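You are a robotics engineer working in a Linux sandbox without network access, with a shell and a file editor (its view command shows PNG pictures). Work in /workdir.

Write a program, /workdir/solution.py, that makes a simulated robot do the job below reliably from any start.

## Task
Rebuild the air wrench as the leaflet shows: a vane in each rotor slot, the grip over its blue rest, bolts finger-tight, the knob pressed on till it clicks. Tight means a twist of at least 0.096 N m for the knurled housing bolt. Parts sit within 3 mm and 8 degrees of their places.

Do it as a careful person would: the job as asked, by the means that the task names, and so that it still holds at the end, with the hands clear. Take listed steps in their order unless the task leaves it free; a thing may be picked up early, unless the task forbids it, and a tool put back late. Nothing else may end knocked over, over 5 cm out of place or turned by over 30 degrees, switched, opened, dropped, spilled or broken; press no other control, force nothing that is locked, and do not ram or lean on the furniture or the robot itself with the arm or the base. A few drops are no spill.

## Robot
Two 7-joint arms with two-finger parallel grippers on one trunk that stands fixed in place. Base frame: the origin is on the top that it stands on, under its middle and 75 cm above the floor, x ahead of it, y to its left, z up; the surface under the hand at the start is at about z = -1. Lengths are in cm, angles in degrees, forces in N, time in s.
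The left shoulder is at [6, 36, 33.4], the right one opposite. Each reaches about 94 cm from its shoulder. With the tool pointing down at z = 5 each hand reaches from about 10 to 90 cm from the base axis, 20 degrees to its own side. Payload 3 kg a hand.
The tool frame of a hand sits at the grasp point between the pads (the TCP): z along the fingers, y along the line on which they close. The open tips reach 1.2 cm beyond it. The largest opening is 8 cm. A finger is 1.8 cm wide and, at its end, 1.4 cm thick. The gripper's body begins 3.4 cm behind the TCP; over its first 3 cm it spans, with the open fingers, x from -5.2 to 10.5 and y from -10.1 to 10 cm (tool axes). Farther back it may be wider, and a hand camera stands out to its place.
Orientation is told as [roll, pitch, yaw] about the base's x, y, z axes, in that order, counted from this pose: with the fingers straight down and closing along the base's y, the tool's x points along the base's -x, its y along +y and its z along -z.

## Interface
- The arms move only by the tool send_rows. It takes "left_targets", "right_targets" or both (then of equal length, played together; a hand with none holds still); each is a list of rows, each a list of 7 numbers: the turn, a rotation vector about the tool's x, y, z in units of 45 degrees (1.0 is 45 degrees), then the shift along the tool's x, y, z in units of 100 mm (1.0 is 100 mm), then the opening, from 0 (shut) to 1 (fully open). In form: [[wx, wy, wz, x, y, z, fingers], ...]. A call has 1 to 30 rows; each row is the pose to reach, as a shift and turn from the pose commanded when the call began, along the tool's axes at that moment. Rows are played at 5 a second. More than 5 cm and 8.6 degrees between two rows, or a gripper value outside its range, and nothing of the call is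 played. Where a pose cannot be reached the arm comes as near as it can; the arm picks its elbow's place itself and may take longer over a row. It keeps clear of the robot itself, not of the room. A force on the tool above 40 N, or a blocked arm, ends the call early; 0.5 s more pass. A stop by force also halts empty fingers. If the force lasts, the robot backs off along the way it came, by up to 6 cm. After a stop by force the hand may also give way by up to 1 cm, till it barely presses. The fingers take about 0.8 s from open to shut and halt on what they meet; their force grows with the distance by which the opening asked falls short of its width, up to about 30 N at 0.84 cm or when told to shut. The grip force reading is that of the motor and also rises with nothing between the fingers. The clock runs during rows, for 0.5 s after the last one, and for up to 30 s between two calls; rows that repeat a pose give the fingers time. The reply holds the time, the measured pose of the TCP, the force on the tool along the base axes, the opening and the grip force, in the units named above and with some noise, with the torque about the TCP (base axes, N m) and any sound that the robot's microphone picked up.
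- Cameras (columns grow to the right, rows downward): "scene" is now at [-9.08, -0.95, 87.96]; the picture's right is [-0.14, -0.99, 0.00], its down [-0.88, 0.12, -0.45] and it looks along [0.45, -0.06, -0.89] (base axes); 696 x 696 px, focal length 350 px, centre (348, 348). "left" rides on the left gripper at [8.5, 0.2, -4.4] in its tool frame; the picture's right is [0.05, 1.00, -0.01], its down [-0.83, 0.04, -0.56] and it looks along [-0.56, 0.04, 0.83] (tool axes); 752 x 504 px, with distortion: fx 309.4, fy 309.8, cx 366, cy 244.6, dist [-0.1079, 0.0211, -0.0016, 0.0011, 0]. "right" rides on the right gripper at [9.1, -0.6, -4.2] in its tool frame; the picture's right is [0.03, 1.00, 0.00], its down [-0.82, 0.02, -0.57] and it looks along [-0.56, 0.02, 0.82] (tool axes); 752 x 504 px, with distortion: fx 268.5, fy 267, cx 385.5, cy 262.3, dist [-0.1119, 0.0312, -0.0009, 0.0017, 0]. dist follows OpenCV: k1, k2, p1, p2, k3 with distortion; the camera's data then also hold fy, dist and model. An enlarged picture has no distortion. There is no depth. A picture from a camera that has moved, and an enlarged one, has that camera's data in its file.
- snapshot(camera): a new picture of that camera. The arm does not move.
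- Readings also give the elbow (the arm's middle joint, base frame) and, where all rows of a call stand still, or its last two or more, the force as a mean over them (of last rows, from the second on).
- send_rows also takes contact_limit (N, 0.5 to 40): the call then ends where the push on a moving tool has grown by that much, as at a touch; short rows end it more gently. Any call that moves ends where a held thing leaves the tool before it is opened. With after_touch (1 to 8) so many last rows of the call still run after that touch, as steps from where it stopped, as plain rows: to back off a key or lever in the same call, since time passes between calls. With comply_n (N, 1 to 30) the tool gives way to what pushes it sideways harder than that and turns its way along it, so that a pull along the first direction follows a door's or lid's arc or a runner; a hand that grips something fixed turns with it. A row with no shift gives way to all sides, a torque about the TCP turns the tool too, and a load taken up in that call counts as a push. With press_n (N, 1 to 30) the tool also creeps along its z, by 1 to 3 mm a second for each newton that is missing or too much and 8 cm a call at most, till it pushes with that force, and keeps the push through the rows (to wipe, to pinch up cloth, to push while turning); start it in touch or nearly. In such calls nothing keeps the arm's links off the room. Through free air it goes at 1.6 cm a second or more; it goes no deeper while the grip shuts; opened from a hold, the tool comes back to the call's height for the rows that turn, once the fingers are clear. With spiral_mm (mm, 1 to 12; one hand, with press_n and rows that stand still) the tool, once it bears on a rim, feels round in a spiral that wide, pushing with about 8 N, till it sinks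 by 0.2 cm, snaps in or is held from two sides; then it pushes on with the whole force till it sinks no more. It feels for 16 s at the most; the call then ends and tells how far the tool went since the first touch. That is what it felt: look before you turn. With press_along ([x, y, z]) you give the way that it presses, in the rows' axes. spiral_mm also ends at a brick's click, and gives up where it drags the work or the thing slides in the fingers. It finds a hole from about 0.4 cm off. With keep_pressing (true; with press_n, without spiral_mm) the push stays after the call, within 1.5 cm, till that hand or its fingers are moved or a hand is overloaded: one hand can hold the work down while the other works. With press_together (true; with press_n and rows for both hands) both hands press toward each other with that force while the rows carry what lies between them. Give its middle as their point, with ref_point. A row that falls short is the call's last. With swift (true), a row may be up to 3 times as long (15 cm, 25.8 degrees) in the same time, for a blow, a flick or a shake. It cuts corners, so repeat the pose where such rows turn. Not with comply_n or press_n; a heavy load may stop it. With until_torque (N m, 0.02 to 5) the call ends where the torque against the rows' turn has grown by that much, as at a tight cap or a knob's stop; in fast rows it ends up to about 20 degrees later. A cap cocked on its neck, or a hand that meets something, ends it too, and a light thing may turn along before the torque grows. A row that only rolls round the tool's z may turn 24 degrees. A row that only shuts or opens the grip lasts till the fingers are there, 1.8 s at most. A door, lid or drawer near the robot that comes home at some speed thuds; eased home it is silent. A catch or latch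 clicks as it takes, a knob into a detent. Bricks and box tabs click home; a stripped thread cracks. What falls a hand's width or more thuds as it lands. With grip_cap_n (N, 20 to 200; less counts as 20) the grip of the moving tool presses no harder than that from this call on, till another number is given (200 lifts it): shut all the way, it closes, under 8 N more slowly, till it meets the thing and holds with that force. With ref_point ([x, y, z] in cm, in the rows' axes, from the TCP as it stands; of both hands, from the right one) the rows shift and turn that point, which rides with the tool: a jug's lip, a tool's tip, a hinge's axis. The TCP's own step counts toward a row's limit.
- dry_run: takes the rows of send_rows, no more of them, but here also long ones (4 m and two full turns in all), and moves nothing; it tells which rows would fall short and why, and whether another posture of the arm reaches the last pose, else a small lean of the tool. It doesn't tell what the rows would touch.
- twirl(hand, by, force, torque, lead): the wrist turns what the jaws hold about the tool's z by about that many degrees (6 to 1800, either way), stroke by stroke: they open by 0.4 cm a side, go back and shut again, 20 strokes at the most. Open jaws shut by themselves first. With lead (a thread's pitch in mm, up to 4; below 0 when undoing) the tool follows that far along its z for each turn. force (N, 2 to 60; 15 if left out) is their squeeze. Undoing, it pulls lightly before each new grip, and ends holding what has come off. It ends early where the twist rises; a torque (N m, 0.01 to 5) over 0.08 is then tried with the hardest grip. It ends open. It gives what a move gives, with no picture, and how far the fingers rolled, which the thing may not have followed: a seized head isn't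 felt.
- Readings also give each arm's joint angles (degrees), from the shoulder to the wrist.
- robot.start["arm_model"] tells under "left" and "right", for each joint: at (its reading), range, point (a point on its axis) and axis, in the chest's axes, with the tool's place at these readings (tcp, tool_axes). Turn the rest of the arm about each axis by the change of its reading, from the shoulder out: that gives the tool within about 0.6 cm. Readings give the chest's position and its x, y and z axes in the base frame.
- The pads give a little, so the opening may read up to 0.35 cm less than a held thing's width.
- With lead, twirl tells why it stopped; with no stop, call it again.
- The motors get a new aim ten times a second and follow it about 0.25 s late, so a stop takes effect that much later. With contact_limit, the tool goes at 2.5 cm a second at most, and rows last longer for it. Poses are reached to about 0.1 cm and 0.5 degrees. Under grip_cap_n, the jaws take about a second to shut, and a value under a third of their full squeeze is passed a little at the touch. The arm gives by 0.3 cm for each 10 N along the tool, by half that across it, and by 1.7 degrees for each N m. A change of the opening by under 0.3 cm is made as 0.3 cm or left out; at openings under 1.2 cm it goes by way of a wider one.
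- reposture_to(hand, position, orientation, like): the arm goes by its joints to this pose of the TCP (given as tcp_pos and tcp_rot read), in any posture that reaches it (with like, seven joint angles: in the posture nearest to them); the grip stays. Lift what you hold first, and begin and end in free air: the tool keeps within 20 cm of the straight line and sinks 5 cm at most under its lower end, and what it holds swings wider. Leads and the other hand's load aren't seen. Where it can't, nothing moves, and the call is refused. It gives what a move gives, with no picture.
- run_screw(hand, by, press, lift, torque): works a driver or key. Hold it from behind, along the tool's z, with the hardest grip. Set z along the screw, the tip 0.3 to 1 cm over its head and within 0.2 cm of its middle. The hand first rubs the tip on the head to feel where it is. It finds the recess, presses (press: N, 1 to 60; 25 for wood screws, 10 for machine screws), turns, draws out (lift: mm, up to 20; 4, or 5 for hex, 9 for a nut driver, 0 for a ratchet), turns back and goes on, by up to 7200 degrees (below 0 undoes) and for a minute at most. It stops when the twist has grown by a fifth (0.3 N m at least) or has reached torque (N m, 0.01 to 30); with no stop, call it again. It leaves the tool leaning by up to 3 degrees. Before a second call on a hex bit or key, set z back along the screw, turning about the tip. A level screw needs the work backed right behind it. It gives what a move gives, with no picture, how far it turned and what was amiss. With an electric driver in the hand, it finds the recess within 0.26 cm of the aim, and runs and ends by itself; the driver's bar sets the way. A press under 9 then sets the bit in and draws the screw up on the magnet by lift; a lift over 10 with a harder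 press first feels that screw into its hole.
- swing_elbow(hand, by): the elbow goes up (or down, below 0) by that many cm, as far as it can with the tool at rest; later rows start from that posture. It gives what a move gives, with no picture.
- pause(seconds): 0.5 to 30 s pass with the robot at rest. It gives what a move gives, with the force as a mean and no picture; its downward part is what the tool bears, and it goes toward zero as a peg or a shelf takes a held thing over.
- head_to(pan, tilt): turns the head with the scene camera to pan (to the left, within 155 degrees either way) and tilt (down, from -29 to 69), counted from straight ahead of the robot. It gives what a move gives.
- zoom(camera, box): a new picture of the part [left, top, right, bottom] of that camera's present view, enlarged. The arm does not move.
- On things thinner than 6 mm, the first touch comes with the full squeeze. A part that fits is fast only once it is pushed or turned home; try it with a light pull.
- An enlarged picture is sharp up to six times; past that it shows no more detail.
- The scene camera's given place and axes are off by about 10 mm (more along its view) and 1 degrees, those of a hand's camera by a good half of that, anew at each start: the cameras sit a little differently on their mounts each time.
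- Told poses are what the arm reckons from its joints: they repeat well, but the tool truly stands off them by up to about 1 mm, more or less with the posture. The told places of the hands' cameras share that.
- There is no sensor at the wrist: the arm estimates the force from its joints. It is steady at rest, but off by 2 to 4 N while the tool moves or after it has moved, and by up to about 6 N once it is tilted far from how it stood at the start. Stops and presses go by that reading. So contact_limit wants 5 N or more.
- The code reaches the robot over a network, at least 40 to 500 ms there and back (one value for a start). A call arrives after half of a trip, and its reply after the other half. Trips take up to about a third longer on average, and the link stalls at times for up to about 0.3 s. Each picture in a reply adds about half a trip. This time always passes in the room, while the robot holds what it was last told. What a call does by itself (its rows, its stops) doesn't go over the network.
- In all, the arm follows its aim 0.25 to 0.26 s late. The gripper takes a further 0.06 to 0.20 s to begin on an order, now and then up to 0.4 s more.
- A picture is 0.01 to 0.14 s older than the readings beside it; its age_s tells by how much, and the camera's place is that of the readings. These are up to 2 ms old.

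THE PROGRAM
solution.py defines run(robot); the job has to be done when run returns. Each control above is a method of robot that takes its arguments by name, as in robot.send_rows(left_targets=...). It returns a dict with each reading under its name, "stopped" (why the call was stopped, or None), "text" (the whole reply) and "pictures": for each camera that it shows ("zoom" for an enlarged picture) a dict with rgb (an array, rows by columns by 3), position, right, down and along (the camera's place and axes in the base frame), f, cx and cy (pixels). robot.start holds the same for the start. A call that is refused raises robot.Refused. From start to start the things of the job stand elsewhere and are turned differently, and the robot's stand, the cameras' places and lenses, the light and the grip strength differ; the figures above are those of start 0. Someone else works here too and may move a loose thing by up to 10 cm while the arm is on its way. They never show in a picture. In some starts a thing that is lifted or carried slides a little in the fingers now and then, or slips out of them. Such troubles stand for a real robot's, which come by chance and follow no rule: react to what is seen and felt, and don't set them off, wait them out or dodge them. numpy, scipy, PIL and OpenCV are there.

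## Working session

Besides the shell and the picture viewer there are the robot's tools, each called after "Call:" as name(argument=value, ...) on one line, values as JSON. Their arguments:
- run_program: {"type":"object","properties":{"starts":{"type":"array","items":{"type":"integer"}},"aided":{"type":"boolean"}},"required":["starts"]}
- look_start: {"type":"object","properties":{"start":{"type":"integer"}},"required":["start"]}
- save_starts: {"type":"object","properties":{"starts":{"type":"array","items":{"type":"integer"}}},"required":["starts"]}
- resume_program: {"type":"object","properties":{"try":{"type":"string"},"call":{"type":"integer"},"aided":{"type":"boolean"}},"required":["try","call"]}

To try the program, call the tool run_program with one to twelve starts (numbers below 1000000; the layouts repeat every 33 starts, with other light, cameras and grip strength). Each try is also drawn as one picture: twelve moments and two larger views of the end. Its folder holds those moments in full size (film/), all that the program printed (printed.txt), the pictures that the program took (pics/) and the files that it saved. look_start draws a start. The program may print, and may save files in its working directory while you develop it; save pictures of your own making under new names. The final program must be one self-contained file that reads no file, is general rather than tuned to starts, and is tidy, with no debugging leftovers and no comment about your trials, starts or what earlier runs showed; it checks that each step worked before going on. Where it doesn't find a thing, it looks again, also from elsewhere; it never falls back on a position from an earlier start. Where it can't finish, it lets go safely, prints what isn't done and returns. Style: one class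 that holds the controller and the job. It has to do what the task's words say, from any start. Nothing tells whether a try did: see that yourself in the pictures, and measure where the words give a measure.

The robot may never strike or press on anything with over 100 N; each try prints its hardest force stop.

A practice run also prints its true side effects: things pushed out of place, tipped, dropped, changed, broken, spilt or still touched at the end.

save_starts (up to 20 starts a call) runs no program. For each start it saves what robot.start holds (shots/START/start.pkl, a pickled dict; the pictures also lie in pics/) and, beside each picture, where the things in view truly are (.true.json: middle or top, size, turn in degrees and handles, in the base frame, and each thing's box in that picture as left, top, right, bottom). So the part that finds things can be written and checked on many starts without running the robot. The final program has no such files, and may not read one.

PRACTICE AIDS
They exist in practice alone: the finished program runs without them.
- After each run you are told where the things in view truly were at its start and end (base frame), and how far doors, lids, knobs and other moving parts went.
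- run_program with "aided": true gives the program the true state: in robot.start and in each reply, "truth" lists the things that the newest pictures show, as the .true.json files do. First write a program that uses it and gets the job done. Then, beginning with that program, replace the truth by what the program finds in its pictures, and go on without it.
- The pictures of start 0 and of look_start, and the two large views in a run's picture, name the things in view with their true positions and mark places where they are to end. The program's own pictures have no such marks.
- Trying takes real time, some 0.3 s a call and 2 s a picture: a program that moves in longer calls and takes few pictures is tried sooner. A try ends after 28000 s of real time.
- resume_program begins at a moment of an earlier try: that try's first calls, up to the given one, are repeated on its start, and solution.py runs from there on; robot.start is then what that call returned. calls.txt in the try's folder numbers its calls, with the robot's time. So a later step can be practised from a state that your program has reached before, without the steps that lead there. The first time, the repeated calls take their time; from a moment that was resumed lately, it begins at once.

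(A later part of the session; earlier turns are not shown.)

```bash
cd /workdir; tail -c +29001 src/e_job.py
```

```text
 has to be found anew."""
        for hand, gap, start, shift in self.drags(part)[:60]:
            self.park(self.other(hand))
            if self.travel(hand, raised(start, 3), gap) and self.in_reach(hand, [start, pose(*shift) @ start]):
                self.tried_drags.append((middle(part), unit(shift)))
                if self.move(hand, raised(start, 0.4), pace=0.5, contact_limit=TOUCH) or hand.aim[2, 3] < start[2, 3] + 1.2:
                    self.push(hand, raised(start, -0.5), 3, 0.1)
                    pressed = raised(hand.aim, -DRAG * GIVE)
                    self.move(hand, pressed)
                    self.move(hand, pose(*shift) @ pressed, pace=0.25, contact_limit=2 * TOUCH)
                    part.pose = pose(*shift) @ part.pose
                self.move(hand, raised(hand.aim, 1), raised(hand.aim, 6), pace=1)
                self.lose(part, 'has been drawn into the open')

    def make_room(self):
        """Moves away the parts that would be hard to get at once the wrench has grown."""
        stack, wrench = make_part(CYLINDER, raised(self.nose.pose, 2.2)), make_part(HOUSING, raised(self.nose.pose, 1))
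        left = sorted(self.spare, key=lambda p: norm(middle(p) - middle(stack)))
        gone = []
        for number, kind in list(enumerate(ORDER))[len(self.placed):]:
            for part in [p for p in left if p.kind is kind and all(p is not g for g in gone)][:1]:
                gone.append(part)
                if number > len(self.placed) and kind not in THIN and norm(middle(part) - middle(stack)) < 30:
                    relief = self.relief(gone, [wrench if kind in (COVER, KNOB) else stack])
                    if self.ease(part, relief) > 6:
                        self.set_aside(part)

    def fetch(self, kind):
        """Takes up a part of this kind, if need be after moving it or its neighbours."""
        self.look_for([kind], all_over=True)
        path = self.way_in(kind)
        for _ in range(4):
            parts = sorted((p for p in self.spare if p.kind is kind), key=lambda p: norm(middle(p) - path[0][:3, 3]))
            for part in parts[:1] if self.on_the_wrench(parts[0]) else parts:
                if has_fallen(part) and len(self.tried_ways) > 3:
                    self.tried_ways = []
                    self.drag_out(part)
                way = self.pick_up(part, path)
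                if way:
                    return way
            near = sorted((p for p in self.spare if p.buried < self.bench), key=lambda p: norm(middle(p) - middle(parts[0])))
            near = [p for p in near if norm(middle(p) - middle(parts[0])) < 20]
            helpful = [p for p in near if self.can_be_taken(parts[0], [p])] or near * self.can_be_taken(parts[0], near)
            if not any(self.set_aside(p) for p in helpful):
                self.drag_out(parts[0])
                if not any(self.set_aside(p) for p in near):
                    break
        self.refuted.append(parts[0])
        self.lose(parts[0], 'cannot be taken')

    # ------------------------------------------------------------ the job

    def drive_home(self, hand, part):
        """Presses a part at its seat as far as it needs it. Tells whether it sits."""
        kind = part.kind
        press_fit = kind in (PIN, KNOB) or not self.placed
        for force in (26, 32, 36) if press_fit else (0, 14, 24, 32):
            if force:
                self.press(hand, part, self.way_in(kind)[-1], force)
            if self.measure_seated(hand, part, self.way_in(kind)[-1]) and (self.clicked or kind is not KNOB):
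                self.spare = [p for p in self.spare if p is not part]
                self.placed.append(part)
                return True
        return False

    def second_look(self, part):
        """Looks again, from another side, at a part that was last known at its seat. Tells whether it sits."""
        seat = self.way_in(part.kind)[-1]
        hand = min(self.hands, key=lambda hand: norm(hand.shoulder - seat[:3, 3]))
        self.watch(self.other(hand))
        yaws = wrist_state(hand, seat)[2] + self.parking + np.array([0, -40, 40, -80])
        self.go_to_first(hand, [self.viewpoint(hand, apply(seat, (0, 0, part.kind.height)), yaw, 56, 17) for yaw in yaws])
        self.measure_seated(hand, part, seat)
        if part.kind in self.missing():
            self.spare.append(part)
        return lean_of(part.pose) < 12 and self.drive_home(hand, part)

    def install(self, kind):
        part, self.at_seat = self.at_seat, None
        if part and self.second_look(part):
            return
        if kind is HOUSING:
            self.square_up()
        way = self.fetch(kind)
        hand, part, self.clicked = way.hand, way.hand.load.part, False
        self.insert(way)
        if not self.drive_home(hand, part):
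            raise LookupError(f'the {kind.name} does not sit right')
        self.at_seat = None

    def tighten(self, bolt):
        """Runs a bolt down, with the fingers above the cover's hub. Then it turns it on with a deep grip until it bears the twist."""
        head, cover_top = apply(bolt.pose, (0, 0, 8.9)), self.nose.pose[2, 3] + 7.2
        x, y, _ = head - self.nose.pose[:3, 3]
        pinches = [(hand, pose(*head[:2], cover_top + 1.45, np.degrees(np.arctan2(y, x)) + a)) for hand in self.hands for a in (0, 180)]
        hand, deep = min(pinches, key=lambda pinch: 4 * strain(*pinch) + (pinch[0].post is not None))
        self.watch(self.other(hand))

        def go_to(H):
            if not self.travel(hand, raised(H, 3), gap=2.4) or not self.move(hand, H, pace=0.5, contact_limit=TOUCH):
                raise LookupError('the fingers did not get to the bolt')
            self.steady(hand, H, head)

        for _ in range(5):
            go_to(raised(deep, 1.2))
            self.reading = self.robot.twirl(hand=hand.name, by=1100, force=15, lead=BOLT_LEAD)
            hand.aim, hand.gap = self.measured(hand), 2.4
            if self.reading['stopped']:
                break
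        go_to(deep)
        stops = 0
        for _ in range(8):
            self.move(hand, deep @ pose(yaw=25))
            self.move(hand, hand.aim, gap=0)
            self.send(hand, [deep @ pose(yaw=a) for a in range(23, -26, -2)], until_torque=BOLT_TWIST)
            stops = stops + 1 if 'torque' in (self.reading['stopped'] or '') else 0
            self.move(hand, hand.aim, gap=2.4)
            if stops == 2:
                break
        self.move(hand, raised(deep, 3), raised(deep, 6), pace=1.5)
        if not self.measure_seated(hand, bolt, pose(*head[:2], cover_top - 8)) or stops < 2:
            raise LookupError('a bolt is not tight')
        self.tight.append(bolt)

    def withdraw(self):
        """Empties the hands, lifts them clear and parks them in an easy posture."""
        for hand in self.hands:
            hand.aim = self.measured(hand)
            if hand.load:
                self.park(self.other(hand))
                H, taken = hand.load.home @ inv(hand.load.pose), hand.load.taken
                self.set_down(hand, taken if abs(H - taken)[2].max() < 0.2 else H)
            elif hand.post is None:
                self.move(hand, raised(hand.aim, 5), pace=1)
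        for hand in sorted(self.hands, key=lambda hand: hand.post is None):
            self.park(hand, unwind=True)

    def persist(self, step, *arguments):
        """Tries a step again and again, each time from a fresh posture and in another way."""
        self.tried_ways, troubles = [], []
        for self.parking in PARKING:
            try:
                if troubles:
                    self.withdraw()
                if troubles and self.holders:
                    self.take_stock(self.overview())
                return step(*arguments)
            except (LookupError, self.robot.Refused) as trouble:
                troubles.append(trouble)
        raise RuntimeError(troubles[-1])

    def work(self):
        if self.nose is None:
            self.persist(self.get_to_know_the_bench)
        for kind in ORDER[len(self.placed):]:
            if not self.placed or kind is HOUSING:
                self.persist(self.make_room)
            for bolt in self.placed[-3:] if kind is KNOB else []:
                self.persist(self.tighten, bolt)
            self.persist(self.install, kind)
        for hand in self.hands:
            self.park(hand)

    def give_up(self, trouble):
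        steps = [f'fit the {kind.name}' for kind in ORDER[len(self.placed):]] + ['tighten a bolt'] * (3 - len(self.tight))
        print(f'Stopped: {trouble}. Not done: {", ".join(steps) or "park the arms"}.')
        try:
            self.persist(self.withdraw)
        except RuntimeError as second_trouble:
            print(f'The arms are not parked: {second_trouble}.')


def run(robot):
    mechanic = Mechanic(robot)
    try:
        mechanic.work()
    except RuntimeError as trouble:
        mechanic.give_up(trouble)
```

```bash
cd /workdir; cat src/b_parts.py
```

```text
# ---------------------------------------------------------------- the parts

def chamfered(radius, low, high, chamfer, at=(0, 0)):
    ends = radius - chamfer
    return lathe((ends, low), (radius, low + abs(chamfer)), (radius, high - abs(chamfer)), (ends, high), at=at)


def drum(radius, low, high, at=(0, 0)):
    return lathe((radius, low), (radius, high), at=at)


def ring(radius, z):
    return circle(radius, z)[::2, :3]


def lying(radius, length):
    return pose(-length / 2, 0, radius, pitch=90)


def kind(name, shape, colours, period=0, rests=(), brinks=(), roughness=0.0, reversible=False):
    """period: the turn after which the part looks the same again, 0 if it is round.

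    rests: how it may lie when it is not upright. brinks: poses on edge from which it falls upright.
    """
    return Record(name=name, shape=shape, colours=colours, period=period, rests=[np.eye(4), *rests], brinks=brinks,
                  roughness=roughness, reversible=reversible, height=shape.skin[:, 2].max())


def wooden(name, x, y, z, *foot):
    """A bar on the bench. Its ends are drawn more densely, since they alone fix it lengthwise."""
    ends = [line((end, -y, z + 0.01), (end, y, z + 0.01), spacing=y / 25) for end in (-x, x)]
    shape = solid([box(-x, x, -y, y, 0, z), *foot], paint=ends)
    return kind(name, shape, dict(wood=shape.edges[:, :3] * (0.98, 0.9, 1)), period=180)


PIN_AT = (2.42, 0)
BOLTS_AT = [polar(3.555, a) for a in (0, 120, 240)]
LOBES = [polar(4.25 if abs(a) < 5 else 3.41, a + third)
         for third in (0, 120, 240) for a in (-4.4, 4.4, 22.2, 41, 60, 79, 97.8)]
SLOTTED = [apply(pose(yaw=a), (x, y, 0))[:2] for a in range(0, 360, 60)
           for x, y in [(1.984, -0.25), (0.862, -0.25), (0.862, 0.25), (1.984, 0.25), polar(2, 22), polar(2, 38)]]
BLADE = [(0.4, 0), (0.5, 0.1), (0.5, 4.2), (0.4, 4.3), (-0.4, 4.3), (-0.5, 4.2), (-0.5, 0.1), (-0.4, 0)]
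GRIP_CORE = lattice(np.arange(-12.5, -7), (-1, 0, 1), 3.8)
NOSE_HEIGHT = 6.07

NOSE = kind('nose', solid(
    [prism(LOBES, -1.1, 0)],
    [drum(2.85, -0.3, 0), drum(1.42, -1.1, -0.3), drum(0.7, -4, -1.1), drum(0.207, -1.1, -0.3, PIN_AT),
     *(drum(0.29, -1.1, 0, at) for at in BOLTS_AT)],
    rough=[drum(3.1, -2.4, -1.1), box(-13.6, 6.1, -5.1, 5.1, -6.07, -5.28), box(-2.3, 2.3, -4.3, 4.3, -5.3, -2.2),
           box(-11.8, -9.2, -1.6, 1.6, -5.3, 2), *(drum(0.6, -5.3, -4.8, (x, y)) for x in (-12.5, 5) for y in (-4, 4))]),
    dict(steel=ring(2.2, -0.3), blue=[(x, y, -5.3) for x in (-9.5, -8, -6.5) for y in (-3.5, 0, 3.5)]), period=360)
NOSE.rests = [pose(z=NOSE_HEIGHT)]
RACK = wooden('rack', 10.5, 1, 2.32, box(-11.26, 11.26, -1.75, 1.75, 0, 0.6))
BLOCK = wooden('block', 11.3, 2.5, 3)

PIN = kind('pin', solid([chamfered(0.2, 0, 6.6, 0.1)]), {}, rests=[lying(0.2, 6.6)], reversible=True)
BEARING = kind('bearing', solid([chamfered(1.4, 0, 0.8, 0.083)], [chamfered(0.6, 0, 0.8, -0.083)],
                                paint=[circle(0.87, 0.81), circle(1.136, 0.81)]),
               dict(red=ring(1, 0.8), steel=ring(0.3, 0.8)), reversible=True)
FRONT = kind('front plate', solid([drum(2.8, 0, 0.8)], [drum(0.636, 0, 0.8), drum(0.22, 0, 0.8, PIN_AT)]),
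             dict(yellow=ring(1.8, 0.8)), period=360, reversible=True)
ROTOR = kind('rotor', solid([prism(SLOTTED, 2.15, 6.45, spacing=0.25), chamfered(0.585, 0, 8.05, 0.18)]),
             dict(steel=ring(1.5, 6.45)), period=60, rests=[lying(2, 8.05) @ pose(yaw=a) for a in (0, 30)])
CYLINDER = kind('cylinder', solid([drum(2.8, 0, 4.4)], [drum(2.27, 0, 4.4, (-0.22, 0)), drum(0.224, 0, 4.4, PIN_AT)]),
                dict(dark=ring(1.5, 4.4)), period=360, rests=[lying(2.8, 4.4)], reversible=True)
VANE = kind('vane', solid([prism(BLADE, -0.125, 0.125, pose(roll=90), spacing=0.16)]),
            dict(orange=[(x, 0, z) for x in (-0.25, 0, 0.25) for z in (3.6, 4, 4.25)]), period=180,
            rests=[pose(0, 2.15, 0.125, roll=90)], reversible=True)
REAR = kind('rear plate', solid(
    [drum(2.8, 0, 0.8), drum(1.85, 0.8, 1.6)],
    [lathe((1.42, 0.8), (1.42, 1.5), (1.52, 1.6)), drum(0.636, 0, 0.8), drum(0.221, 0, 0.8, PIN_AT)]),
    dict(steel=ring(2.3, 0.8)), period=360, rests=[pose(z=1.6, roll=180)], brinks=[pose(z=2.73, pitch=77)])
HOUSING = kind('housing', solid(
    [prism(LOBES, 0, 6.6)], [drum(2.83, 0, 6.6), *(drum(0.275, 0, 6.6, at) for at in BOLTS_AT)],
    rough=[box(-6.3, -3.3, -1.5, 1.5, 1, 5.8), box(-14, -6.3, -1.6, 1.6, 1.9, 5.4), box(-16.6, -14, -0.7, 0.7, 2.9, 4.3)]),
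    dict(teal=[*ring(3.1, 6.6)[::5], *lattice((-4.4, -5, -5.6), (-0.8, 0, 0.8), 5)], dark=GRIP_CORE, black=GRIP_CORE), period=360)
HOUSING.rests = [pose(z=0.3, pitch=-5), *(pose(z=4.05, pitch=-10, roll=roll) for roll in (90, -90))]
COVER = kind('cover', solid(
    [prism(LOBES, 0, 0.6), lathe((1.3, 0.6), (1.3, 1.5), (1.2, 1.6)), lathe((0.4, 1.6), (0.4, 2.45), (0.285, 2.6))],
    [drum(0.289, 0, 0.6, at) for at in BOLTS_AT]), dict(dark=ring(2.6, 0.6)), period=120, brinks=[pose(z=3.2, pitch=-70)])
BOLT = kind('bolt', solid([chamfered(0.24, 0, 8.1, 0.1), lathe((0.67, 8), (0.67, 9.69), (0.56, 9.8))]), {},
            rests=[pose(-4.9, 0, 0.24, pitch=87)], roughness=0.15)
KNOB = kind('knob', solid([lathe((1.173, 0), (1.173, 1.43), (1.03, 1.6))], [drum(0.42, 0, 1)]),
            dict(red=[*ring(0.7, 1.6), *ring(0.2, 1.6)]), rests=[lying(1.2, 1.6), pose(z=1.6, roll=180)], roughness=0.2)
THIN = PIN, BOLT, VANE
KEYED = FRONT, REAR, CYLINDER, ROTOR

BASE_PLATES = kind('base plates', solid(
    rough=[box(-4, 15.9, y, y + 20, -1, 0.1) for y in (-46, 26)],
    paint=[line((15.9, 26 * side, 0), (x, y * side, 0)) for side in (-1, 1) for x, y in ((0, 26), (15.9, 40))]), {})


# ---------------------------------------------------------------- the hands and their grips
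# A hand's frame has z up the wrist, the fingers closing along y and the camera on the side of -x.

TOOL_AXES = np.array([-1, 1, -1])
FINGER = kind('finger', solid(rough=[prism([(0, -1.2), (1.45, -1.2), (1.6, 0.6), (2.7, 2.6), (2.7, 3.4), (0, 3.4)],
                                           -0.92, 0.92, pose(yaw=90, roll=90))]), {})
PALM = kind('palm', solid(rough=[box(-1.9, 1.9, -10.2, 10.2, 3.4, 10.7)]), {})


def thinned(points, grain):
    """One point for each cell of that size: the lowest."""
    points = points[np.argsort(points[:, 2])]
    return points[np.unique((points / grain).round(), axis=0, return_index=True)[1]]


FINGER_POINTS = np.array([(x, y, z) for x in np.linspace(-0.9, 0.9, 7) for z in np.arange(-1.2, 3.4, 0.4)
                          for y in np.linspace(0, np.interp(z, (-1.2, 0.6, 2.6), (1.45, 1.6, 2.7)), 6)])
PALM_POINTS = np.vstack([
    lattice(np.linspace(-1.85, 1.85, 7), np.linspace(-10.2, 10.2, 35), 3.5),
    [(side * (1.85 + (z - 3.5) * (0.23 - 0.011 * abs(y))), y, z) for side in (-1, 1) for y in np.linspace(-10.2, 10.2, 27) for z in range(4, 11)],
    lattice(np.linspace(3, 5.25, 4), np.linspace(-1.7, 1.7, 7), (4.4, 5.6, 6.8, 8.1)),
    apply(pose(-9.35, 0, 6.55, pitch=-34), lattice(*[np.linspace(-1.4, 1.4, 5)] * 3)), line((-8.3, 0, 6.8), (-3, 0, 8.8))[:, :3],
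    lattice(np.linspace(-3.8, 3.8, 7), range(-9, -3), 11),
    *(circle(min(z / 2.4, 5.8), z)[::4, :3] for z in range(11, 34, 3))])
SLIDES = sorted(lattice((0, -0.6, 0.6), (0, -0.6, 0.6, -1.2, 1.2, -1.8), np.arange(-45, 46, 9)),
                key=lambda slide: norm(slide / (0.7, 0.9, 14)))


def finger_points(gap):
    one = FINGER_POINTS + (0, gap / 2, 0)
    return np.vstack([one, one * (1, -1, 1)])


def grip(at, width, bite, yaws=None, cost=0.0, skew=0):
    """A pinch about a point of the part, or a height on its axis. That point lies `bite` above the fingertips."""
    return Record(at=at if np.ndim(at) else (0, 0, at), width=width, bite=bite, yaws=yaws, cost=cost, skew=skew,
                  opening=np.clip(width + 0.9 + abs(skew) / 21, 1.4, 8))


def askew(heights, width, bite, yaws=None):
    """Pinches of a thin lying part, also aslant: it swings into line as the fingers close."""
    return [grip(at, width, bite, yaws, number / 4 + abs(skew) / 20, skew)
            for number, at in enumerate(heights) for skew in (0, -16, 16, -33, 33, -50, 50)]


def handling(kind, drop, rim, *grips, fallen):
    """drop: from how high over its seat the part may be let go. rim: how far off its axis it may be pressed."""
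    kind.drop, kind.rim, kind.grips, kind.fallen_grips = drop, rim, grips, fallen


ENDS, FACES, EDGES = 'ends', (0, 180), (90, 270)
handling(PIN, 0.3, 0, grip(4.6, 0.4, 1.0), grip(5.95, 0.4, 0.75, cost=1),
         fallen=[*askew((5.6, 4.5, 3.3), 0.4, 0.2), grip(3.3, 6.6, 0.2, ENDS, 3)])
handling(BEARING, 0.66, 0, grip(0.66, 2.8, 0.13), fallen=[grip(0.4, 2.8, 0.3), grip(0.4, 0.8, 0.3, ENDS)])
handling(FRONT, 0.7, 1.4, grip(0.55, 5.6, 0.25), fallen=[grip(0.4, 5.6, 0.5), grip(0.4, 0.8, -1, ENDS)])
handling(ROTOR, 0.3, 0, grip(5.6, 4, 0.8), grip(7.5, 1.17, 0.7, cost=0.5),
         fallen=[grip(5.6, 4, 1.1), grip(4.3, 4, 1.1, cost=0.5), grip(7.4, 1.17, 0.9, cost=0.5), grip(1, 1.17, 0.8, cost=1),
                 grip(4.3, 4, 0.5, cost=2)])
handling(CYLINDER, 0.3, 2.6, grip(3.6, 5.6, 0.8), fallen=[grip(3.2, 5.6, 1), grip(2.2, 4.4, 0, ENDS)])
handling(VANE, 3.1, 0.4, *(grip((x, 0, 3.85), 0.25, 0.45, FACES) for x in (-0.4, 0.4)),
         fallen=[grip(3.9, 1, 0.125, EDGES), *askew((3.2, 2.15), 1, 0.125, (*EDGES, 84, 96, 264, 276)),
                 grip(2.15, 4.3, 0.125, ENDS, 1), grip(3.8, 0.25, 0.45, FACES), grip(2.15, 0.25, 0.3, FACES)])
handling(REAR, 0.3, 1.6, grip(1.27, 3.7, 0.33), grip(0.52, 5.6, 0.28, cost=0.3), fallen=[grip(0.4, 5.6, 0.7), grip(1.2, 3.7, 0.4)])
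handling(HOUSING, 1.3, 3.2, grip((-4.9, 0, 4.4), 3, 0.9, (180,)), grip((-4.9, 0, 4.4), 3, 0.9, (0,), cost=5),
         grip((-3.05, 0, 6.3), 0.72, 0.33, EDGES, cost=3), grip((-3.05, 0, 6.43), 0.72, 0.33, EDGES, cost=7),
         fallen=[grip((-4.9, 0, 3.4), 3, 0.9, FACES), grip((-5.3, 0, 3.4), 4.8, 0.8, ENDS), grip((-3.05, 0, 0.3), 0.72, 0.5, EDGES, 3)])
handling(COVER, 0.1, 0, grip(1.25, 2.6, 0.38), grip(2.2, 0.8, 0.35, cost=1.5),
         fallen=[grip(1.3, 2.6, 0.4), grip(2.2, 0.8, 0.5, cost=1),
                 *(grip((*polar(0.42, a), 0.3), 7.6, 0.5, (a + 90, a + 270), 3) for a in (0, 120, 240))])
handling(BOLT, 0.5, 0, grip(9, 1.38, 0.7),
         fallen=[grip(8.9, 1.38, 0.6), *askew((6.5, 4, 1.5), 0.48, 0.25)])
handling(KNOB, 0.7, 0, grip(1, 2.35, 0.6), fallen=[grip(0.8, 2.35, 0.7), grip(0.8, 1.6, 0.6, ENDS, 1)])


def has_fallen(part):
    return lean_of(part.pose) > 20


def either_way_up(part):
    """The poses that a part may be said to have: both ends of some parts are alike."""
    poses = [part.pose, part.pose @ pose(z=part.kind.height, roll=180)]
    return [T for T in poses if lean_of(T) < 110] if part.kind.reversible else poses[:1]


def holds(part, finely=False):
    """Ways in which a hand fits on the part from above: for each grip, poses of the hand in the part's frame."""
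    up = part.pose[2, :3]
    tilts = range(-55, 56, 5) if finely or has_fallen(part) else (0, 10, -10, 20, -20, 30, -30, 45, -45, 55, -55)
    shifts = [pose(aside) for aside in ((0, -0.3, 0.3) if finely else (0,))]
    for g, fallen in [(g, False) for g in part.kind.grips] + [(g, True) for g in part.kind.fallen_grips if has_fallen(part)]:
        if g.yaws is ENDS:
            turned = [pose(*g.at, roll=roll) for roll in (-90, 90)]
        else:
            level = has_fallen(part) * np.degrees(np.arctan2(up[1], up[0]))
            turned = [pose(*g.at, yaw) for yaw in g.yaws or level + np.arange(0, 360, 5 if finely else 10)]
        if fallen:
            turned = [T @ pose(pitch=np.degrees(np.arctan2(up @ T[:3, 0], up @ T[:3, 2]))) @ pose(yaw=g.skew) for T in turned]
            tilted = [pose(z=-g.bite, pitch=tilt) @ shift @ pose(-np.clip(tilt / 20, -0.9, 0.9), 0, 1.2)
                      for tilt in tilts for shift in ([np.eye(4)] if tilt else [pose(x) for x in (0, -0.6, 0.6)])]
        else:
            tilted = [pose(pitch=tilt) @ shift @ pose(-0.4 * np.sign(tilt) * (g.bite < 0.42), 0, 1.2 - g.bite)
                      for tilt in tilts for shift in shifts]
        poses = (np.array(turned)[:, None] @ tilted).reshape(-1, 4, 4)
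        bulk = np.vstack([finger_points(g.opening if g.skew else g.width + 0.3), PALM_POINTS[::3] - (0, 0, 0.3)])
        yield g, np.reshape([T for T in poses[upright(part.pose @ poses)] if not part.kind.shape.has(apply(T, bulk)).any()], (-1, 4, 4))


def upright(poses):
    return (lean_of(poses) < 57) & (abs(poses[:, 2, 1]) < 0.5)


def squared(held, g):
    """How a part comes to lie in the hand as the flat pads close on it."""
    if g.yaws is ENDS:
        across = held[:3, 2]
    else:
        across = held[:3, :3] @ pose(yaw=g.yaws[0])[:3, 1] if g.yaws else unit((0, 1, 0) - held[1, 2] * held[:3, 2])
    pinch = apply(held, g.at)
    return twist(pinch * (1, 0, 1), np.degrees(np.cross(across, (0, np.sign(across[1]), 0)))) @ pose(*-pinch) @ held


def sag(part, g):
    """How far a lying part may swing down when it is lifted by one end."""
    reach = norm(part.kind.shape.skin - g.at, axis=1)
    return has_fallen(part) * (norm(part.kind.shape.skin.mean(0) - g.at) > 1) * min(reach.max() - 1, 8)


def standoff(grasp):
    return raised(grasp @ pose(z=4), 2)


def wrist_state(hand, H):
    """How far the wrist is from the shoulder, how far it is bent back, and the yaw that the last joint has in mid-range."""
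    up = H[..., :3, 2]
    flange = H[..., :3, 3] + 21 * up - hand.shoulder
    wrist = flange - 8.8 * unit(flange - (flange * up).sum(-1, keepdims=True) * up)
    span = norm(wrist, axis=-1)
    forearm = np.arccos(np.minimum((span ** 2 + 476) / (78.6 * span), 1)) - np.arcsin(wrist[..., 2] / span)
    bend = np.degrees(forearm - np.arcsin(0.999 * (up * unit(flange * (1, 1, 0))).sum(-1))) - 78
    return span, bend, np.degrees(np.arctan2(flange[..., 1], flange[..., 0])) - 45 * hand.side


def strain(hand, H):
    """How awkward poses are for an arm; infinite where they are out of its reach."""
    span, bend, easy_yaw = wrist_state(hand, H)
    swing = abs(wrap(yaw_of(H) - easy_yaw))
    cost = (swing / 135) ** 4 + (span - np.clip(span, 28, 64)) ** 2 / 25 + (lean_of(H) / 28) ** 2 + np.clip(bend - 10, 0, 45) ** 2 / 300
    room = norm((H[..., :3, 3] + 24 * H[..., :3, 2] - hand.shoulder * (1, -1, 1))[..., :2], axis=-1)
    cost += np.maximum(27 - room, 0) / 3
    return np.where((span > 22.3) & (span < 70.5) & (swing < 156) & (room > 14), cost, np.inf)


# ---------------------------------------------------------------- heights over the bench

MAP_CORNER, MAP_CELL, MAP_SIZE = np.array([-20, -90]), 0.15, (720, 1200)
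MARGINS = 0, 0.4, 0.9, 1.6
WALL = 99


def map_cells(points):
    cells = np.clip((points[..., :2] - MAP_CORNER) / MAP_CELL, 0, np.array(MAP_SIZE) - 1).astype(int)
    return cells[..., 0], cells[..., 1]


def stamp(heights, points):
    np.maximum.at(heights, map_cells(points), points[:, 2])


def shortfall(heights, poses, points):
    """By how much each pose has to rise before all its points are above the map."""
    P = apply(poses, points)
    return (heights[map_cells(P)] - P[..., 2]).max(-1)


def hidden(heights, eye, points):
    """The share of the points that the things on the map hide from the eye."""
    rays = points + unit(eye - points) * np.arange(1, 16, 0.4)[:, None, None]
    return (heights[map_cells(rays)] > rays[..., 2]).any(0).mean()


def narrowly(relief):
    """The same maps with smaller margins, for when there is no other way."""
    return relief[:1] + relief[:3]


def hand_shortfalls(relief, poses, gap):
    """The same for a whole hand: with no margin to the sides, a small one and a wide one."""
    return np.array([np.maximum(shortfall(relief[k], poses, finger_points(gap)),
                                shortfall(relief[k + 1], poses, PALM_POINTS) + 0.2 + 0.3 * k) for k in range(len(relief) - 1)])
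```

```bash
cd /workdir/dev; cat hooks.py build.py lib.py t29.py t34.py x8.py x9.py; cat tr
```

```text
# ================= development hooks
import pickle as _pk, time as _time, traceback as _tb, base64 as _b64, zlib as _zl
_CAP = 6500; _LOG = []; _ST = Record(n=0, m=None, t0=_time.time(), truth={}, depth=0)
def log(*a):
    m = _ST.m
    with open('log.txt', 'a') as f: f.write(f"[{_ST.n} {m.reading.get('clock', 0) if m else 0:.0f}s] " + ' '.join(str(x) for x in a) + '\n')
def fm(T, n=2):
    return '(' + ','.join(f'{x:.{n}f}' for x in T[:3, 3]) + f'|y{yaw_of(T):.1f} l{lean_of(T):.1f})'
def fd(T):
    return '(' + ','.join(f'{x:.2f}' for x in T[:3, 3]) + '|' + ','.join(f'{x:.1f}' for x in turn_of(T)) + ')'
class _Robot:
    def __init__(s, r): s.r = r; s.start = r.start; s.Refused = r.Refused
    def __getattr__(s, name):
        def call(**k):
            if _time.time() - _ST.t0 > _CAP: raise TimeoutError('dev cap')
            try: out = getattr(s.r, name)(**k)
            except s.r.Refused as e: log('REFUSED', name, e); raise
            _ST.n += 1
            opts = {a: b for a, b in k.items() if 'targets' not in a}
            h = k.get('hand') or ('left' if 'left_targets' in k else 'right')
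            if name == 'dry_run':
                if 'every row is in' not in out['text']: log('  dry', h, out['text'][:200].replace('\n', ' '))
            elif name != 'zoom':
                extra = {a: b for a, b in out.items() if not a.startswith(('left_', 'right_', 'chest', 'head', 'text', 'pictures', 'clock', 'truth', 'stopped')) and 'joints allow' not in a and 'times' not in a and 'stops so' not in a}
                if out['stopped'] or extra or name not in ('send_rows', 'pause', 'head_to') or set(opts) - {'contact_limit', 'pan', 'tilt', 'seconds'}:
                    log('  ', name, h, opts, out.get(h + '_tcp_pos'), 'F', out.get(h + '_ft_force'), 'gap', out.get(h + '_finger_gap'), str(out['stopped'])[:110], str(extra)[:400] if extra else '')
            for t in out.get('truth') or []: _ST.truth[t['name'], tuple(t['centre'])] = t
            return out
        return call
def _draw(view, parts, hiders=()):
    im = (255 * (view.rgb[..., ::-1] / 255.) ** .75).astype('u1').copy()
    for k, part in enumerate(parts):
        P, _ = seen_edges(part.kind.shape, part.pose, eye_of(view)[:3, 3], [h for h in hiders if h is not part]); P = P[P[:, 2] > part.buried]
        for p in project(view, P):
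            if abs(p).max() < 1e4: cv2.circle(im, tuple(int(c) for c in np.round(p * 16)), 14, (0, 255, 0) if k == len(parts) - 1 else (255, 0, 255), -1, cv2.LINE_AA, 4)
    return im
def _save(name, views, parts, hiders=()):
    cv2.imwrite(f'o{_ST.n:04d}_{name.replace(" ", "")}.jpg', np.hstack([cv2.copyMakeBorder(_draw(v, parts, hiders), 0, max(len(w.rgb) for w in views) - len(v.rgb), 0, 0, 0) for v in views]), [cv2.IMWRITE_JPEG_QUALITY, 88])
def _pp(p): return dict(kind=p.kind.name, pose=p.pose, buried=p.buried, rest={k: v for k, v in vars(p).items() if k not in ('kind', 'pose', 'buried')})
def _vv(v): return dict(png=cv2.imencode('.png', v.rgb)[1], f=v.f, centre=v.centre, told=v.told.pose, mount=v.mount.pose)
def _wrap(owner, name, before=None, after=None):
    g = globals()
    old = getattr(owner, name, None) if owner else g.get(name)
    if old is None: return
    def new(*a, **k):
        b = before(*a, **k) if before else None
        r = old(*a, **k)
        if after: after(r, b, *a, **k)
        return r
    setattr(owner, name, new) if owner else g.__setitem__(name, new)
def _stray_after(r, b, views, masks, kind, bench, lik):
    log('find_stray', kind.name, ' '.join(f'{fm(p.pose, 1)}{p.score:.2f}' for p in r), f'{_time.process_time() - b:.0f}s'); _save('stray', views, r)
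    _pk.dump(([_vv(v) for v in views], [np.packbits(m) for m in masks], [kind.name], bench, _state(_ST.m, False)), open(f'g{_ST.n:04d}.pkl', 'wb'))
_wrap(None, 'find_stray', before=lambda *a: _time.process_time(), after=_stray_after)
def _parts_after(r, b, views, masks, wanted, bench, fallen=None):
    fallen = fallen and _pp(fallen)
    log('find_parts', len(wanted), fallen and fallen['kind'], ' '.join(f'{p.kind.name[:3]}{fm(p.pose, 1)}{p.score:.2f}' for p in r)); _save('find', views, r)
    _pk.dump(([_vv(v) for v in views], [np.packbits(m) for m in masks], [k.name for k in wanted], bench, fallen), open(f'f{_ST.n:04d}.pkl', 'wb'))
_wrap(None, 'find_parts', after=_parts_after)
_wrap(Mechanic, 'calibrate', after=lambda r, b, s, h: log('calibrated', h.name, fd(h.mount.pose), 'nose', fm(s.nose.pose, 3), round(s.nose.support, 2)))
_wrap(Mechanic, '__init__', after=lambda r, b, s, robot: setattr(_ST, 'm', s))
def _dump(m): _pk.dump(_state(m), open(f's{len(m.placed):02d}_{m.reading["clock"]:.1f}.pkl', 'wb'))
_wrap(Mechanic, 'install', before=lambda s, k: (log('=====', k.name, len(s.placed), 'wall', round(_time.time() - _ST.t0)), _dump(s)))
_wrap(Mechanic, 'plan', after=lambda w, b, s, p, g, **k: log('fine' if k else 'plan', p.kind.name, fm(p.pose), *((w.hand.name, f'cost {w.cost:.1f} w{w.grip.width} pick', fm(w.pick, 1), 'put', fm(w.put, 1), f'lift {w.lift:.2f}') if w else ['NONE'])))
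_wrap(Mechanic, 'photo', after=lambda v, b, s, h, p: setattr(_ST, 'views', [*getattr(_ST, 'views', []), v][-2:]))
_wrap(Mechanic, 'look_closely', before=lambda s, h, p: p.pose, after=lambda r, b, s, h, p: (log('close', r, fm(p.pose), 'chg', fd(inv(b) @ p.pose), f'sup {p.support:.2f}'), _save('close' + p.kind.name, _ST.views, [p]), _pk.dump(([_vv(v) for v in _ST.views], _pp(p), b), open(f'c{_ST.n:04d}.pkl', 'wb'))))
def _work_after(r, b, s, h, p):
    _ST.work = r; _ST.shift = [round(norm((inv(t) @ v.told.pose)[:3, 3]), 2) for v, t in zip(r[0], _ST.tolds[-2:])]
    _pk.dump(dict(views=[dict(_vv(v), raw=t) for v, t in zip(r[0], _ST.tolds[-2:])], hiders=[_pp(x) for x in r[1]], H=r[2]), open(f'w{_ST.n:04d}.pkl', 'wb'))
_ST.tolds = []
_wrap(Mechanic, 'enlarged', after=lambda v, *a: _ST.tolds.append(v.told.pose))
_wrap(Mechanic, 'look_at_work', after=_work_after)
_wrap(Mechanic, 'measure_load', before=lambda s, h, **k: h.load.pose, after=lambda r, b, s, h, **k: (log('show' if k else 'load', 'ok' if r else 'SLID', fd(inv(b) @ h.load.pose), f'sup {h.load.part.support:.2f}'), _save('load' + h.load.part.kind.name, _ST.work[0], [*s.landmarks(), h.load.part], _ST.work[1])))
_wrap(Mechanic, 'measure_seated', after=lambda r, b, s, h, p, seat: (log('SEATED' if r else 'NOT SEATED', p.kind.name, fd(inv(seat) @ p.pose), 'in nose', fm(inv(s.nose.pose) @ p.pose), f'sup {p.support:.2f}'), _save('seat' + p.kind.name, _ST.work[0], [*s.landmarks(), p], _ST.work[1])))
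_wrap(Mechanic, 'let_go', before=lambda s, h, *a: log('let go at', fm(inv(s.nose.pose) @ s.measured(h) @ h.load.pose), 'F', s.reading[h.name + '_ft_force']))
_ST.trace = []
_wrap(Mechanic, 'send', after=lambda r, b, s, h, poses, **k: _ST.trace.append((h.aim, s.measured(h), s.reading[h.name + '_ft_force'])))
def _push_after(r, b, s, h, goal, force, *a, **k):
    off = h.load.pose if h.load else pose(z=-1.2)
    log(f'  push {force}N left {r:.2f}:', ' '.join('%.2f/%.0f' % ((inv(s.nose.pose) @ m @ off)[2, 3], (m[2, 3] - a[2, 3]) / GIVE) for k, (a, m, f) in enumerate(_ST.trace) if k in (0, len(_ST.trace) - 1) or m[2, 3] - a[2, 3] > 2.5 * GIVE), 'xy', (inv(s.nose.pose) @ s.measured(h) @ off)[:2, 3].round(2), 'F', np.round(max((f for a, m, f in _ST.trace), key=norm, default=0)))
_wrap(Mechanic, 'push', before=lambda *a, **k: _ST.trace.clear(), after=_push_after)
def _noisy(name):
    old = getattr(Mechanic, name)
    def new(*a):
        try: return old(*a)
        except LookupError as e: log('TROUBLE', repr(e), *([] if type(e) is LookupError else [_tb.format_exc()])); raise
    setattr(Mechanic, name, new)
for _n in ('install', 'make_room', 'tighten', 'get_to_know_the_bench', 'withdraw'): _noisy(_n)
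_wrap(Mechanic, 'tighten', before=lambda s, b: (log('===== tighten wall', round(_time.time() - _ST.t0)), _dump(s)))
_wrap(Mechanic, 'make_room', before=lambda s: (log('===== make room'), _dump(s)))
_wrap(Mechanic, 'set_aside', before=lambda s, p: log('ASIDE', p.kind.name))
_wrap(None, 'fit', after=lambda r, b, views, parts, *a: setattr(_ST, 'fitted', parts))
_wrap(Mechanic, 'still_there', after=lambda r, b, s, h, p: (log('still', r, fd(inv(p.pose) @ _ST.fitted[0].pose), f'sup {_ST.fitted[0].support:.2f}'), _save('still' + p.kind.name, _ST.views[-1:], _ST.fitted)))
_wrap(Mechanic, 'square_up', after=lambda r, b, s: log('squared', *[p.kind.name[:3] + fm(inv(s.nose.pose) @ p.pose) for p in s.placed if p.kind in KEYED]))
_wrap(Mechanic, 'scan_spot', before=lambda s, spot, kinds: log('NOTE scan', np.round(spot), [k.name for k in s.missing() if k in kinds]))
_wrap(Mechanic, 'second_look', before=lambda s, p: log('NOTE second look'))
_wrap(Mechanic, 'drags', after=lambda r, b, s, p: log('NOTE drags', len(r), apply(inv(s.nose.pose) @ p.pose, [(0, 0, 0), (0, 0, p.kind.height)]).round(1).tolist(), *[(h.name, g, fm(inv(s.nose.pose) @ S), (v @ s.nose.pose[:3, :3]).round(1).tolist()) for h, g, S, v in r[:1]]))
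#MORE
def _state(m, full=True):
    if getattr(_ST, 'first', None) is None and m.first_view: _ST.first = dict(_vv(m.first_view), png=cv2.imencode('.jpg', m.first_view.rgb, [cv2.IMWRITE_JPEG_QUALITY, 80])[1])
    return dict(first=getattr(_ST, 'first', None) if full else None, lost=[_pp(p) for p in m.lost], bench=m.bench, leaflet=m.leaflet, wood=m.wood.astype('f2'), nose=_pp(m.nose), spare=[_pp(p) for p in m.spare], placed=[_pp(p) for p in m.placed], n=_ST.n, furniture=[_pp(p) for p in m.holders],
                cams=[{k: ({a: (b.shape if a == 'rgb' else b) for a, b in v.items()} if k == 'lens' else v) for k, v in vars(h).items()} for h in (*m.hands, m.head)])
def _restore(robot, blob):
    d = _pk.loads(_zl.decompress(_b64.b64decode(blob))); m = Mechanic.__new__(Mechanic); m.robot = robot; _ST.m = m
    K = {k.name: k for k in (*ORDER, NOSE, RACK, BLOCK)}
    mk = lambda p: Record(kind=K[p['kind']], pose=p['pose'], buried=p['buried'], **p['rest'])
    m.bench, m.leaflet, m.wood, m.nose = d['bench'], d['leaflet'], d['wood'].astype(float), mk(d['nose'])
    m.spare, m.placed = [mk(p) for p in d['spare']], [mk(p) for p in d['placed']]
    m.clicked = False; m.parking = 20; m.at_seat = None; v = d.get('first'); m.first_view = v and make_view(cv2.imdecode(v['png'], 1), v['f'], v['centre'], v['told'], Record(pose=v['mount'])); m.lost, m.tight, m.tried_ways, m.tried_posts = [], [], [], []; m.refuted = []; m.tried_drags = []; m.lost = [mk(p) for p in d.get('lost', [])]
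    m.holders = [mk(p) for p in d.get('furniture', [])]
    if not m.holders:
        m.holders = [make_part(k, m.nose.pose @ pose(x, y, -NOSE_HEIGHT)) for k, x, y in ((RACK, -7, -11.95), (BLOCK, 22, -11))]
        x, y, _ = apply(inv(m.nose.pose), m.wood).T; m.wood = m.wood[(y > -7) | (y < -16)]
    cams = [Record(**c) for c in d['cams']]
    for c in cams: c.lens['rgb'] = np.zeros(c.lens['rgb'], 'u1')
    m.hands, m.head = cams[:2], cams[2]; _ST.n = d['n']; m.reading = {}; m.reading = robot.pause(seconds=0.5)
    return m
"""build.py [test file|-] [state pkl] ; build.py final"""
import sys,glob,zlib,base64
s=''.join(open(f).read() for f in sorted(glob.glob('/workdir/src/*_*.py')))
if sys.argv[1:2]!=['final']:
    s+=open('/workdir/dev/hooks.py').read()
    blob=base64.b64encode(zlib.compress(open(sys.argv[2],'rb').read())) if len(sys.argv)>2 else None
    s+=f'_BLOB={blob!r}\n'+(open(sys.argv[1]).read() if sys.argv[1:] and sys.argv[1]!='-' else 'def _test(m): m.work()\n')
    s+='''
def run(robot):
    robot = _Robot(robot)
    try: _test(_restore(robot, _BLOB) if _BLOB else Mechanic(robot))
    except Exception: log(_tb.format_exc()); print('EXC')
    log('END wall', round(_time.time() - _ST.t0), 'cpu', round(_time.process_time()))
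'''
compile(s,'s','exec'); open('/workdir/solution.py','w').write(s); print(len(s.splitlines()),'lines')
import glob,pickle,json,time,sys
_src=''.join(open(f).read() for f in sorted(glob.glob('/workdir/src/[a-y]_*.py'))); open('/tmp/all.py','w').write(_src); exec(compile(_src,'/tmp/all.py','exec'))
from tile import tile
def load(name,mount=None):
    d=pickle.load(open(name+'.pkl','rb')); p=d['pic']; rgb=cv2.imread(name+'.png')[...,::-1].copy()
    return make_view(rgb,p['f'],(p['cx']-.5,p['cy']-.5),camera_pose(p),mount or Record(pose=np.eye(4)))
def truth(i):
    out=[]
    for f in sorted(glob.glob(f'/workdir/shots/{i}/pics/*.true.json')):
        d=json.load(open(f))
        for t in (d if isinstance(d,list) else d.get('things',d)):
            if not any(t['centre']==o['centre'] for o in out): out.append(t)
    return out
def survey(i):
    v=stitch([load(f'/workdir/runs/007_start{i}/t{j}{k}') for j in range(2) for k in range(4)])
    h,w=v.rgb.shape[:2]; v.grey=np.median(v.rgb[h//4:h*3//4,w//4:w*3//4].reshape(-1,3),0); return v
def draw(view,parts,hiders=(),im=None,col=(0,255,0),label=False):
    if im is None: im=(255*(view.rgb[...,::-1]/255.)**.75).astype('u1').copy()
    for part in parts:
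        P,_=seen_edges(part.kind.shape,part.pose,eye_of(view)[:3,3],[h for h in hiders if h is not part]); P=P[P[:,2]>part.buried]
        for p in project(view,P):
            if abs(p).max()<1e4: cv2.circle(im,tuple(int(c) for c in np.round(p*16)),12,col,-1,cv2.LINE_AA,4)
        if label: cv2.putText(im,f'{part.kind.name[:3]}{part.score:.2f}',tuple(int(c) for c in project(view,part.pose[:3,3])),0,.5,(0,255,255),1,cv2.LINE_AA)
    return im
def zooms(run): return sorted(glob.glob(f'/workdir/runs/{run}/pics/*_zoom.png'),key=lambda f:int(f.split('/')[-1].split('_')[0]))
def pic(f,mount=None):
    p=json.load(open(f[:-4]+'.json')); rgb=cv2.imread(f)[...,::-1].copy()
    return make_view(rgb,p['f'],(p['cx']-.5,p['cy']-.5),camera_pose(p),mount or Record(pose=np.eye(4)))
def unv(d): return make_view(cv2.imdecode(d['png'],1),d['f'],d['centre'],d['told'],Record(pose=d['mount']))
KINDS={k.name:k for k in (*ORDER,NOSE,FINGER,PALM,RACK,BLOCK)}
def fm(T, n=2): return '(' + ','.join(f'{x:.{n}f}' for x in T[:3, 3]) + f'|y{yaw_of(T):.1f} l{lean_of(T):.1f})'
def fd(T): return '(' + ','.join(f'{x:.2f}' for x in T[:3, 3]) + '|' + ','.join(f'{x:.1f}' for x in turn_of(T)) + ')'
def unp(p): return Record(kind=KINDS[p['kind']],pose=p['pose'],buried=p['buried'],**p['rest'])
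def work(f,raw=False):
    d=pickle.load(open(f,'rb')); vs=[unv(v) for v in d['views']]; hs=[unp(p) for p in d['hiders']]
    if raw:
        for v,w in zip(vs,d['views']): v.told.pose=w['raw']
    return vs,hs,d['H']
def found(f):
    vs,ms,wanted,bench,fallen=pickle.load(open(f,'rb')); vs=[unv(v) for v in vs]
    return vs,[np.unpackbits(m)[:v.rgb[...,0].size].reshape(v.rgb.shape[:2])>0 for m,v in zip(ms,vs)],[KINDS[k] for k in wanted],bench,fallen

def shrink(v,P,n=55):
    k=min(1,n*apply(inv(eye_of(v)),P)[2]/v.f); w=make_view(cv2.resize(v.rgb,None,fx=k,fy=k,interpolation=cv2.INTER_AREA),v.f*k,(v.centre+.5)*k-.5,v.told.pose,v.mount); return w
def mech(f):
    d=f if isinstance(f,dict) else pickle.load(open(sorted(glob.glob(f))[0],'rb')); m=Mechanic.__new__(Mechanic)
    m.bench, m.leaflet, m.wood, m.nose = d['bench'], d['leaflet'], d['wood'].astype(float), unp(d['nose'])
    m.spare, m.placed = [unp(p) for p in d['spare']], [unp(p) for p in d['placed']]
    m.holders=[unp(p) for p in d.get('furniture',[])]; m.refuted=[]; m.tried_drags=[]; m.tried_posts=[]; m.tried_ways=[]; m.lost=[unp(p) for p in d.get('lost',[])]
    if not m.holders:
        m.holders = [make_part(k, m.nose.pose @ pose(x, y, -NOSE_HEIGHT)) for k, x, y in ((RACK, -7, -11.95), (BLOCK, 22, -11))]
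        x, y, _ = apply(inv(m.nose.pose), m.wood).T; m.wood = m.wood[(y > -7) | (y < -16)]
    cams = [Record(**c) for c in d['cams']]; m.hands, m.head = cams[:2], cams[2]; return m
def opts(m,part,goal,n=4,relief=None):
    t=time.time(); o=m.options(part,goal,relief or m.relief([part])); print(part.kind.name,len(o),'options %.1fs'%(time.time()-t))
    for w in o[:n]: print('  ',w.hand.name, f'cost {w.cost:.1f} w{w.grip.width} pick', fm(w.pick, 1), 'put', fm(w.put, 1), f'lift {w.lift:.2f}')
    return o
def mapim(m,part=None,H=None,gap=4):
    r=m.relief([part])[0]; im=cv2.applyColorMap(np.clip((r-m.bench)*16,0,255).astype('u1'),cv2.COLORMAP_JET)
    if part is not None: im[map_cells(apply(part.pose,part.kind.shape.edges[:,:3]))]=255
    if H is not None: im[map_cells(apply(H,np.vstack([PALM_POINTS[PALM_POINTS[:,2]<11],finger_points(gap)])))]=(255,0,255)
    return im[::-1,::-1][90:600,180:1020]

def stray(m,vs,kind):
    """runs scan_spot on stored views; returns the best candidate whatever its score"""
    g=globals(); old=g['find_stray']; out=[]
    def fs(*a): r=old(*a); out.extend(r); return []
    g['find_stray']=fs; m.two_views=lambda *a:vs; m.missing=lambda:[kind]
    try: m.scan_spot((0,0),[kind])
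    finally: g['find_stray']=old
    return out
from lib import *
for f in sys.argv[1:]:
    vs,ms,wanted,bench,st=found(f); m=mech(st); t=time.time()
    for p in stray(m,vs,wanted[0]): print(f[8:],p.kind.name,fm(p.pose),'%.2f'%p.score,p.supports.round(2),'%.0f %.3f'%(end_contrast(vs,p),flank_contrast(vs,p)),'%.0fs'%(time.time()-t))
from lib import *
vs,ms,k,bench,st=found('../runs/037_start16/g1705.pkl'); m=mech(st); p=make_part(HOUSING,pose(42.05,-38.28,3.76,-92.9,-10.5,89.8))
m.spare.append(p)
for g,G in holds(p): print(g.width,len(G), np.isfinite(m.awkwardness(p.pose@G,m.relief([p]),g.opening,.3)[0]).sum(1) if len(G) else '')
opts(m,p,m.way_in(HOUSING)[-1])
for s in m.roomy_spots(p)[:1]:
    for a in range(0,360,90): opts(m,p,pose(*s,a)@HOUSING.rests[0],1)
q=make_part(HOUSING,pose(42,-38,0))
for g,G in holds(q): print(g.width,len(G),sorted(set(lean_of(G).round())))
def _test(m):
    global PARKING
    PARKING = PARKING[:6]
    m.persist(m.install, ORDER[len(m.placed)])
def _test(m):
    done = set(); old = Mechanic.show; rng = None
    def show(s, hand, H):
        nonlocal rng
        seed = int(abs(s.robot.start['left_tcp_pos'][0]) * 100) + _SALT
        rng = rng or np.random.default_rng(seed)
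        n = len(s.placed)
        if n not in done and (n + seed) % 3 == 0:
            done.add(n)
            W = [hand.aim, *s.routes(hand, hand.aim, H, s.relief([hand.load.part]), hand.load)[0]]
            if s.in_reach(hand, W[1:]):
                P = [between(a, b, t) for a, b in zip(W, W[1:]) for t in np.linspace(0, 1, int(max(norm((a - b)[:3, 3]) / 3.5, norm(turn_of(inv(a) @ b)) / 8)) + 2)[1:]]
                k = int(rng.uniform(0, 0.8) * len(P))
                s.move(hand, *P[:k + 1])
                s.send(hand, [P[k]])
                rows = s.rows(hand, [P[min(k + j, len(P) - 1)] for j in (1, 2, 3, 3)])
                for r in list(rows.values())[0][1:]: r[6] = min(1, (hand.load.grip.width + 1.5) / 8)
                s.reading = s.robot.send_rows(**rows); hand.aim = s.measured(hand)
                log('NOTE INJECTED DROP', hand.load.part.kind.name, fm(inv(s.nose.pose) @ hand.aim @ hand.load.pose, 1))
                s.move(hand, hand.aim, gap=0); s.check_grip(hand)
        return old(s, hand, H)
    Mechanic.show = show
    m.work()
_SALT = 0
#!/usr/bin/env python3
"""tr RUNPREFIX: per step, the sequence of troubles"""
import sys,glob,re,itertools
for d in sorted(glob.glob(f'/workdir/runs/{sys.argv[1]}*'),key=lambda d:int(d.split('start')[-1])):
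    steps={}; step='init'; L=open(d+'/log.txt').read().splitlines()
    for l in L:
        if '=====' in l: w=l.split('=====')[1].split('wall')[0].split(); step=w[0][:4]+(w[-1] if w[-1].isdigit() else '')
        n=l[1:].split()[0] if l.startswith('[') else ''
        e=None
        if 'INJECTED' in l: e='INJ'+re.search(r'\(.*?\|',l)[0][:-1]+')'
        elif 'held thing left' in l: e='SLIP'
        elif 'passed its limit' in l: e='F'+re.search(r'limit at (\d+)',l)[1]
        elif 'ASIDE' in l: e='aside-'+l.split('ASIDE ')[1][:4]
        elif 'NOTE scan' in l: e='scan'
        elif 'NOT SEATED' in l and 'housing' not in l: e='unseated'
        elif 'TROUBLE' in l:
            e=next((v for k,v in {'not in the fingers':'lost','drawn into':'drag','not where':'refuted','been moved':'moved','get round':'blocked','no way':'noway','not go in':'noentry','not at its seat':'notatseat','sit right':'nosit','made out':'unclear','cannot carry':'posture','did not get to':'noreach','set down':'nosetdown','its slot':'noslot'}.items() if k in l),l[-60:])
        elif l.startswith('RuntimeError'): e='FAIL '+l[14:]
        if e: steps.setdefault(step,[]).append((e,n))
    print('##',d.split('/')[-1],step,L[-1])
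    for s,v in steps.items():
        print('  ',s,'@'+v[0][1],' '.join(k+(f'*{c}' if (c:=len(list(g)))>1 else '') for k,g in itertools.groupby(e for e,_ in v))[:420])
```

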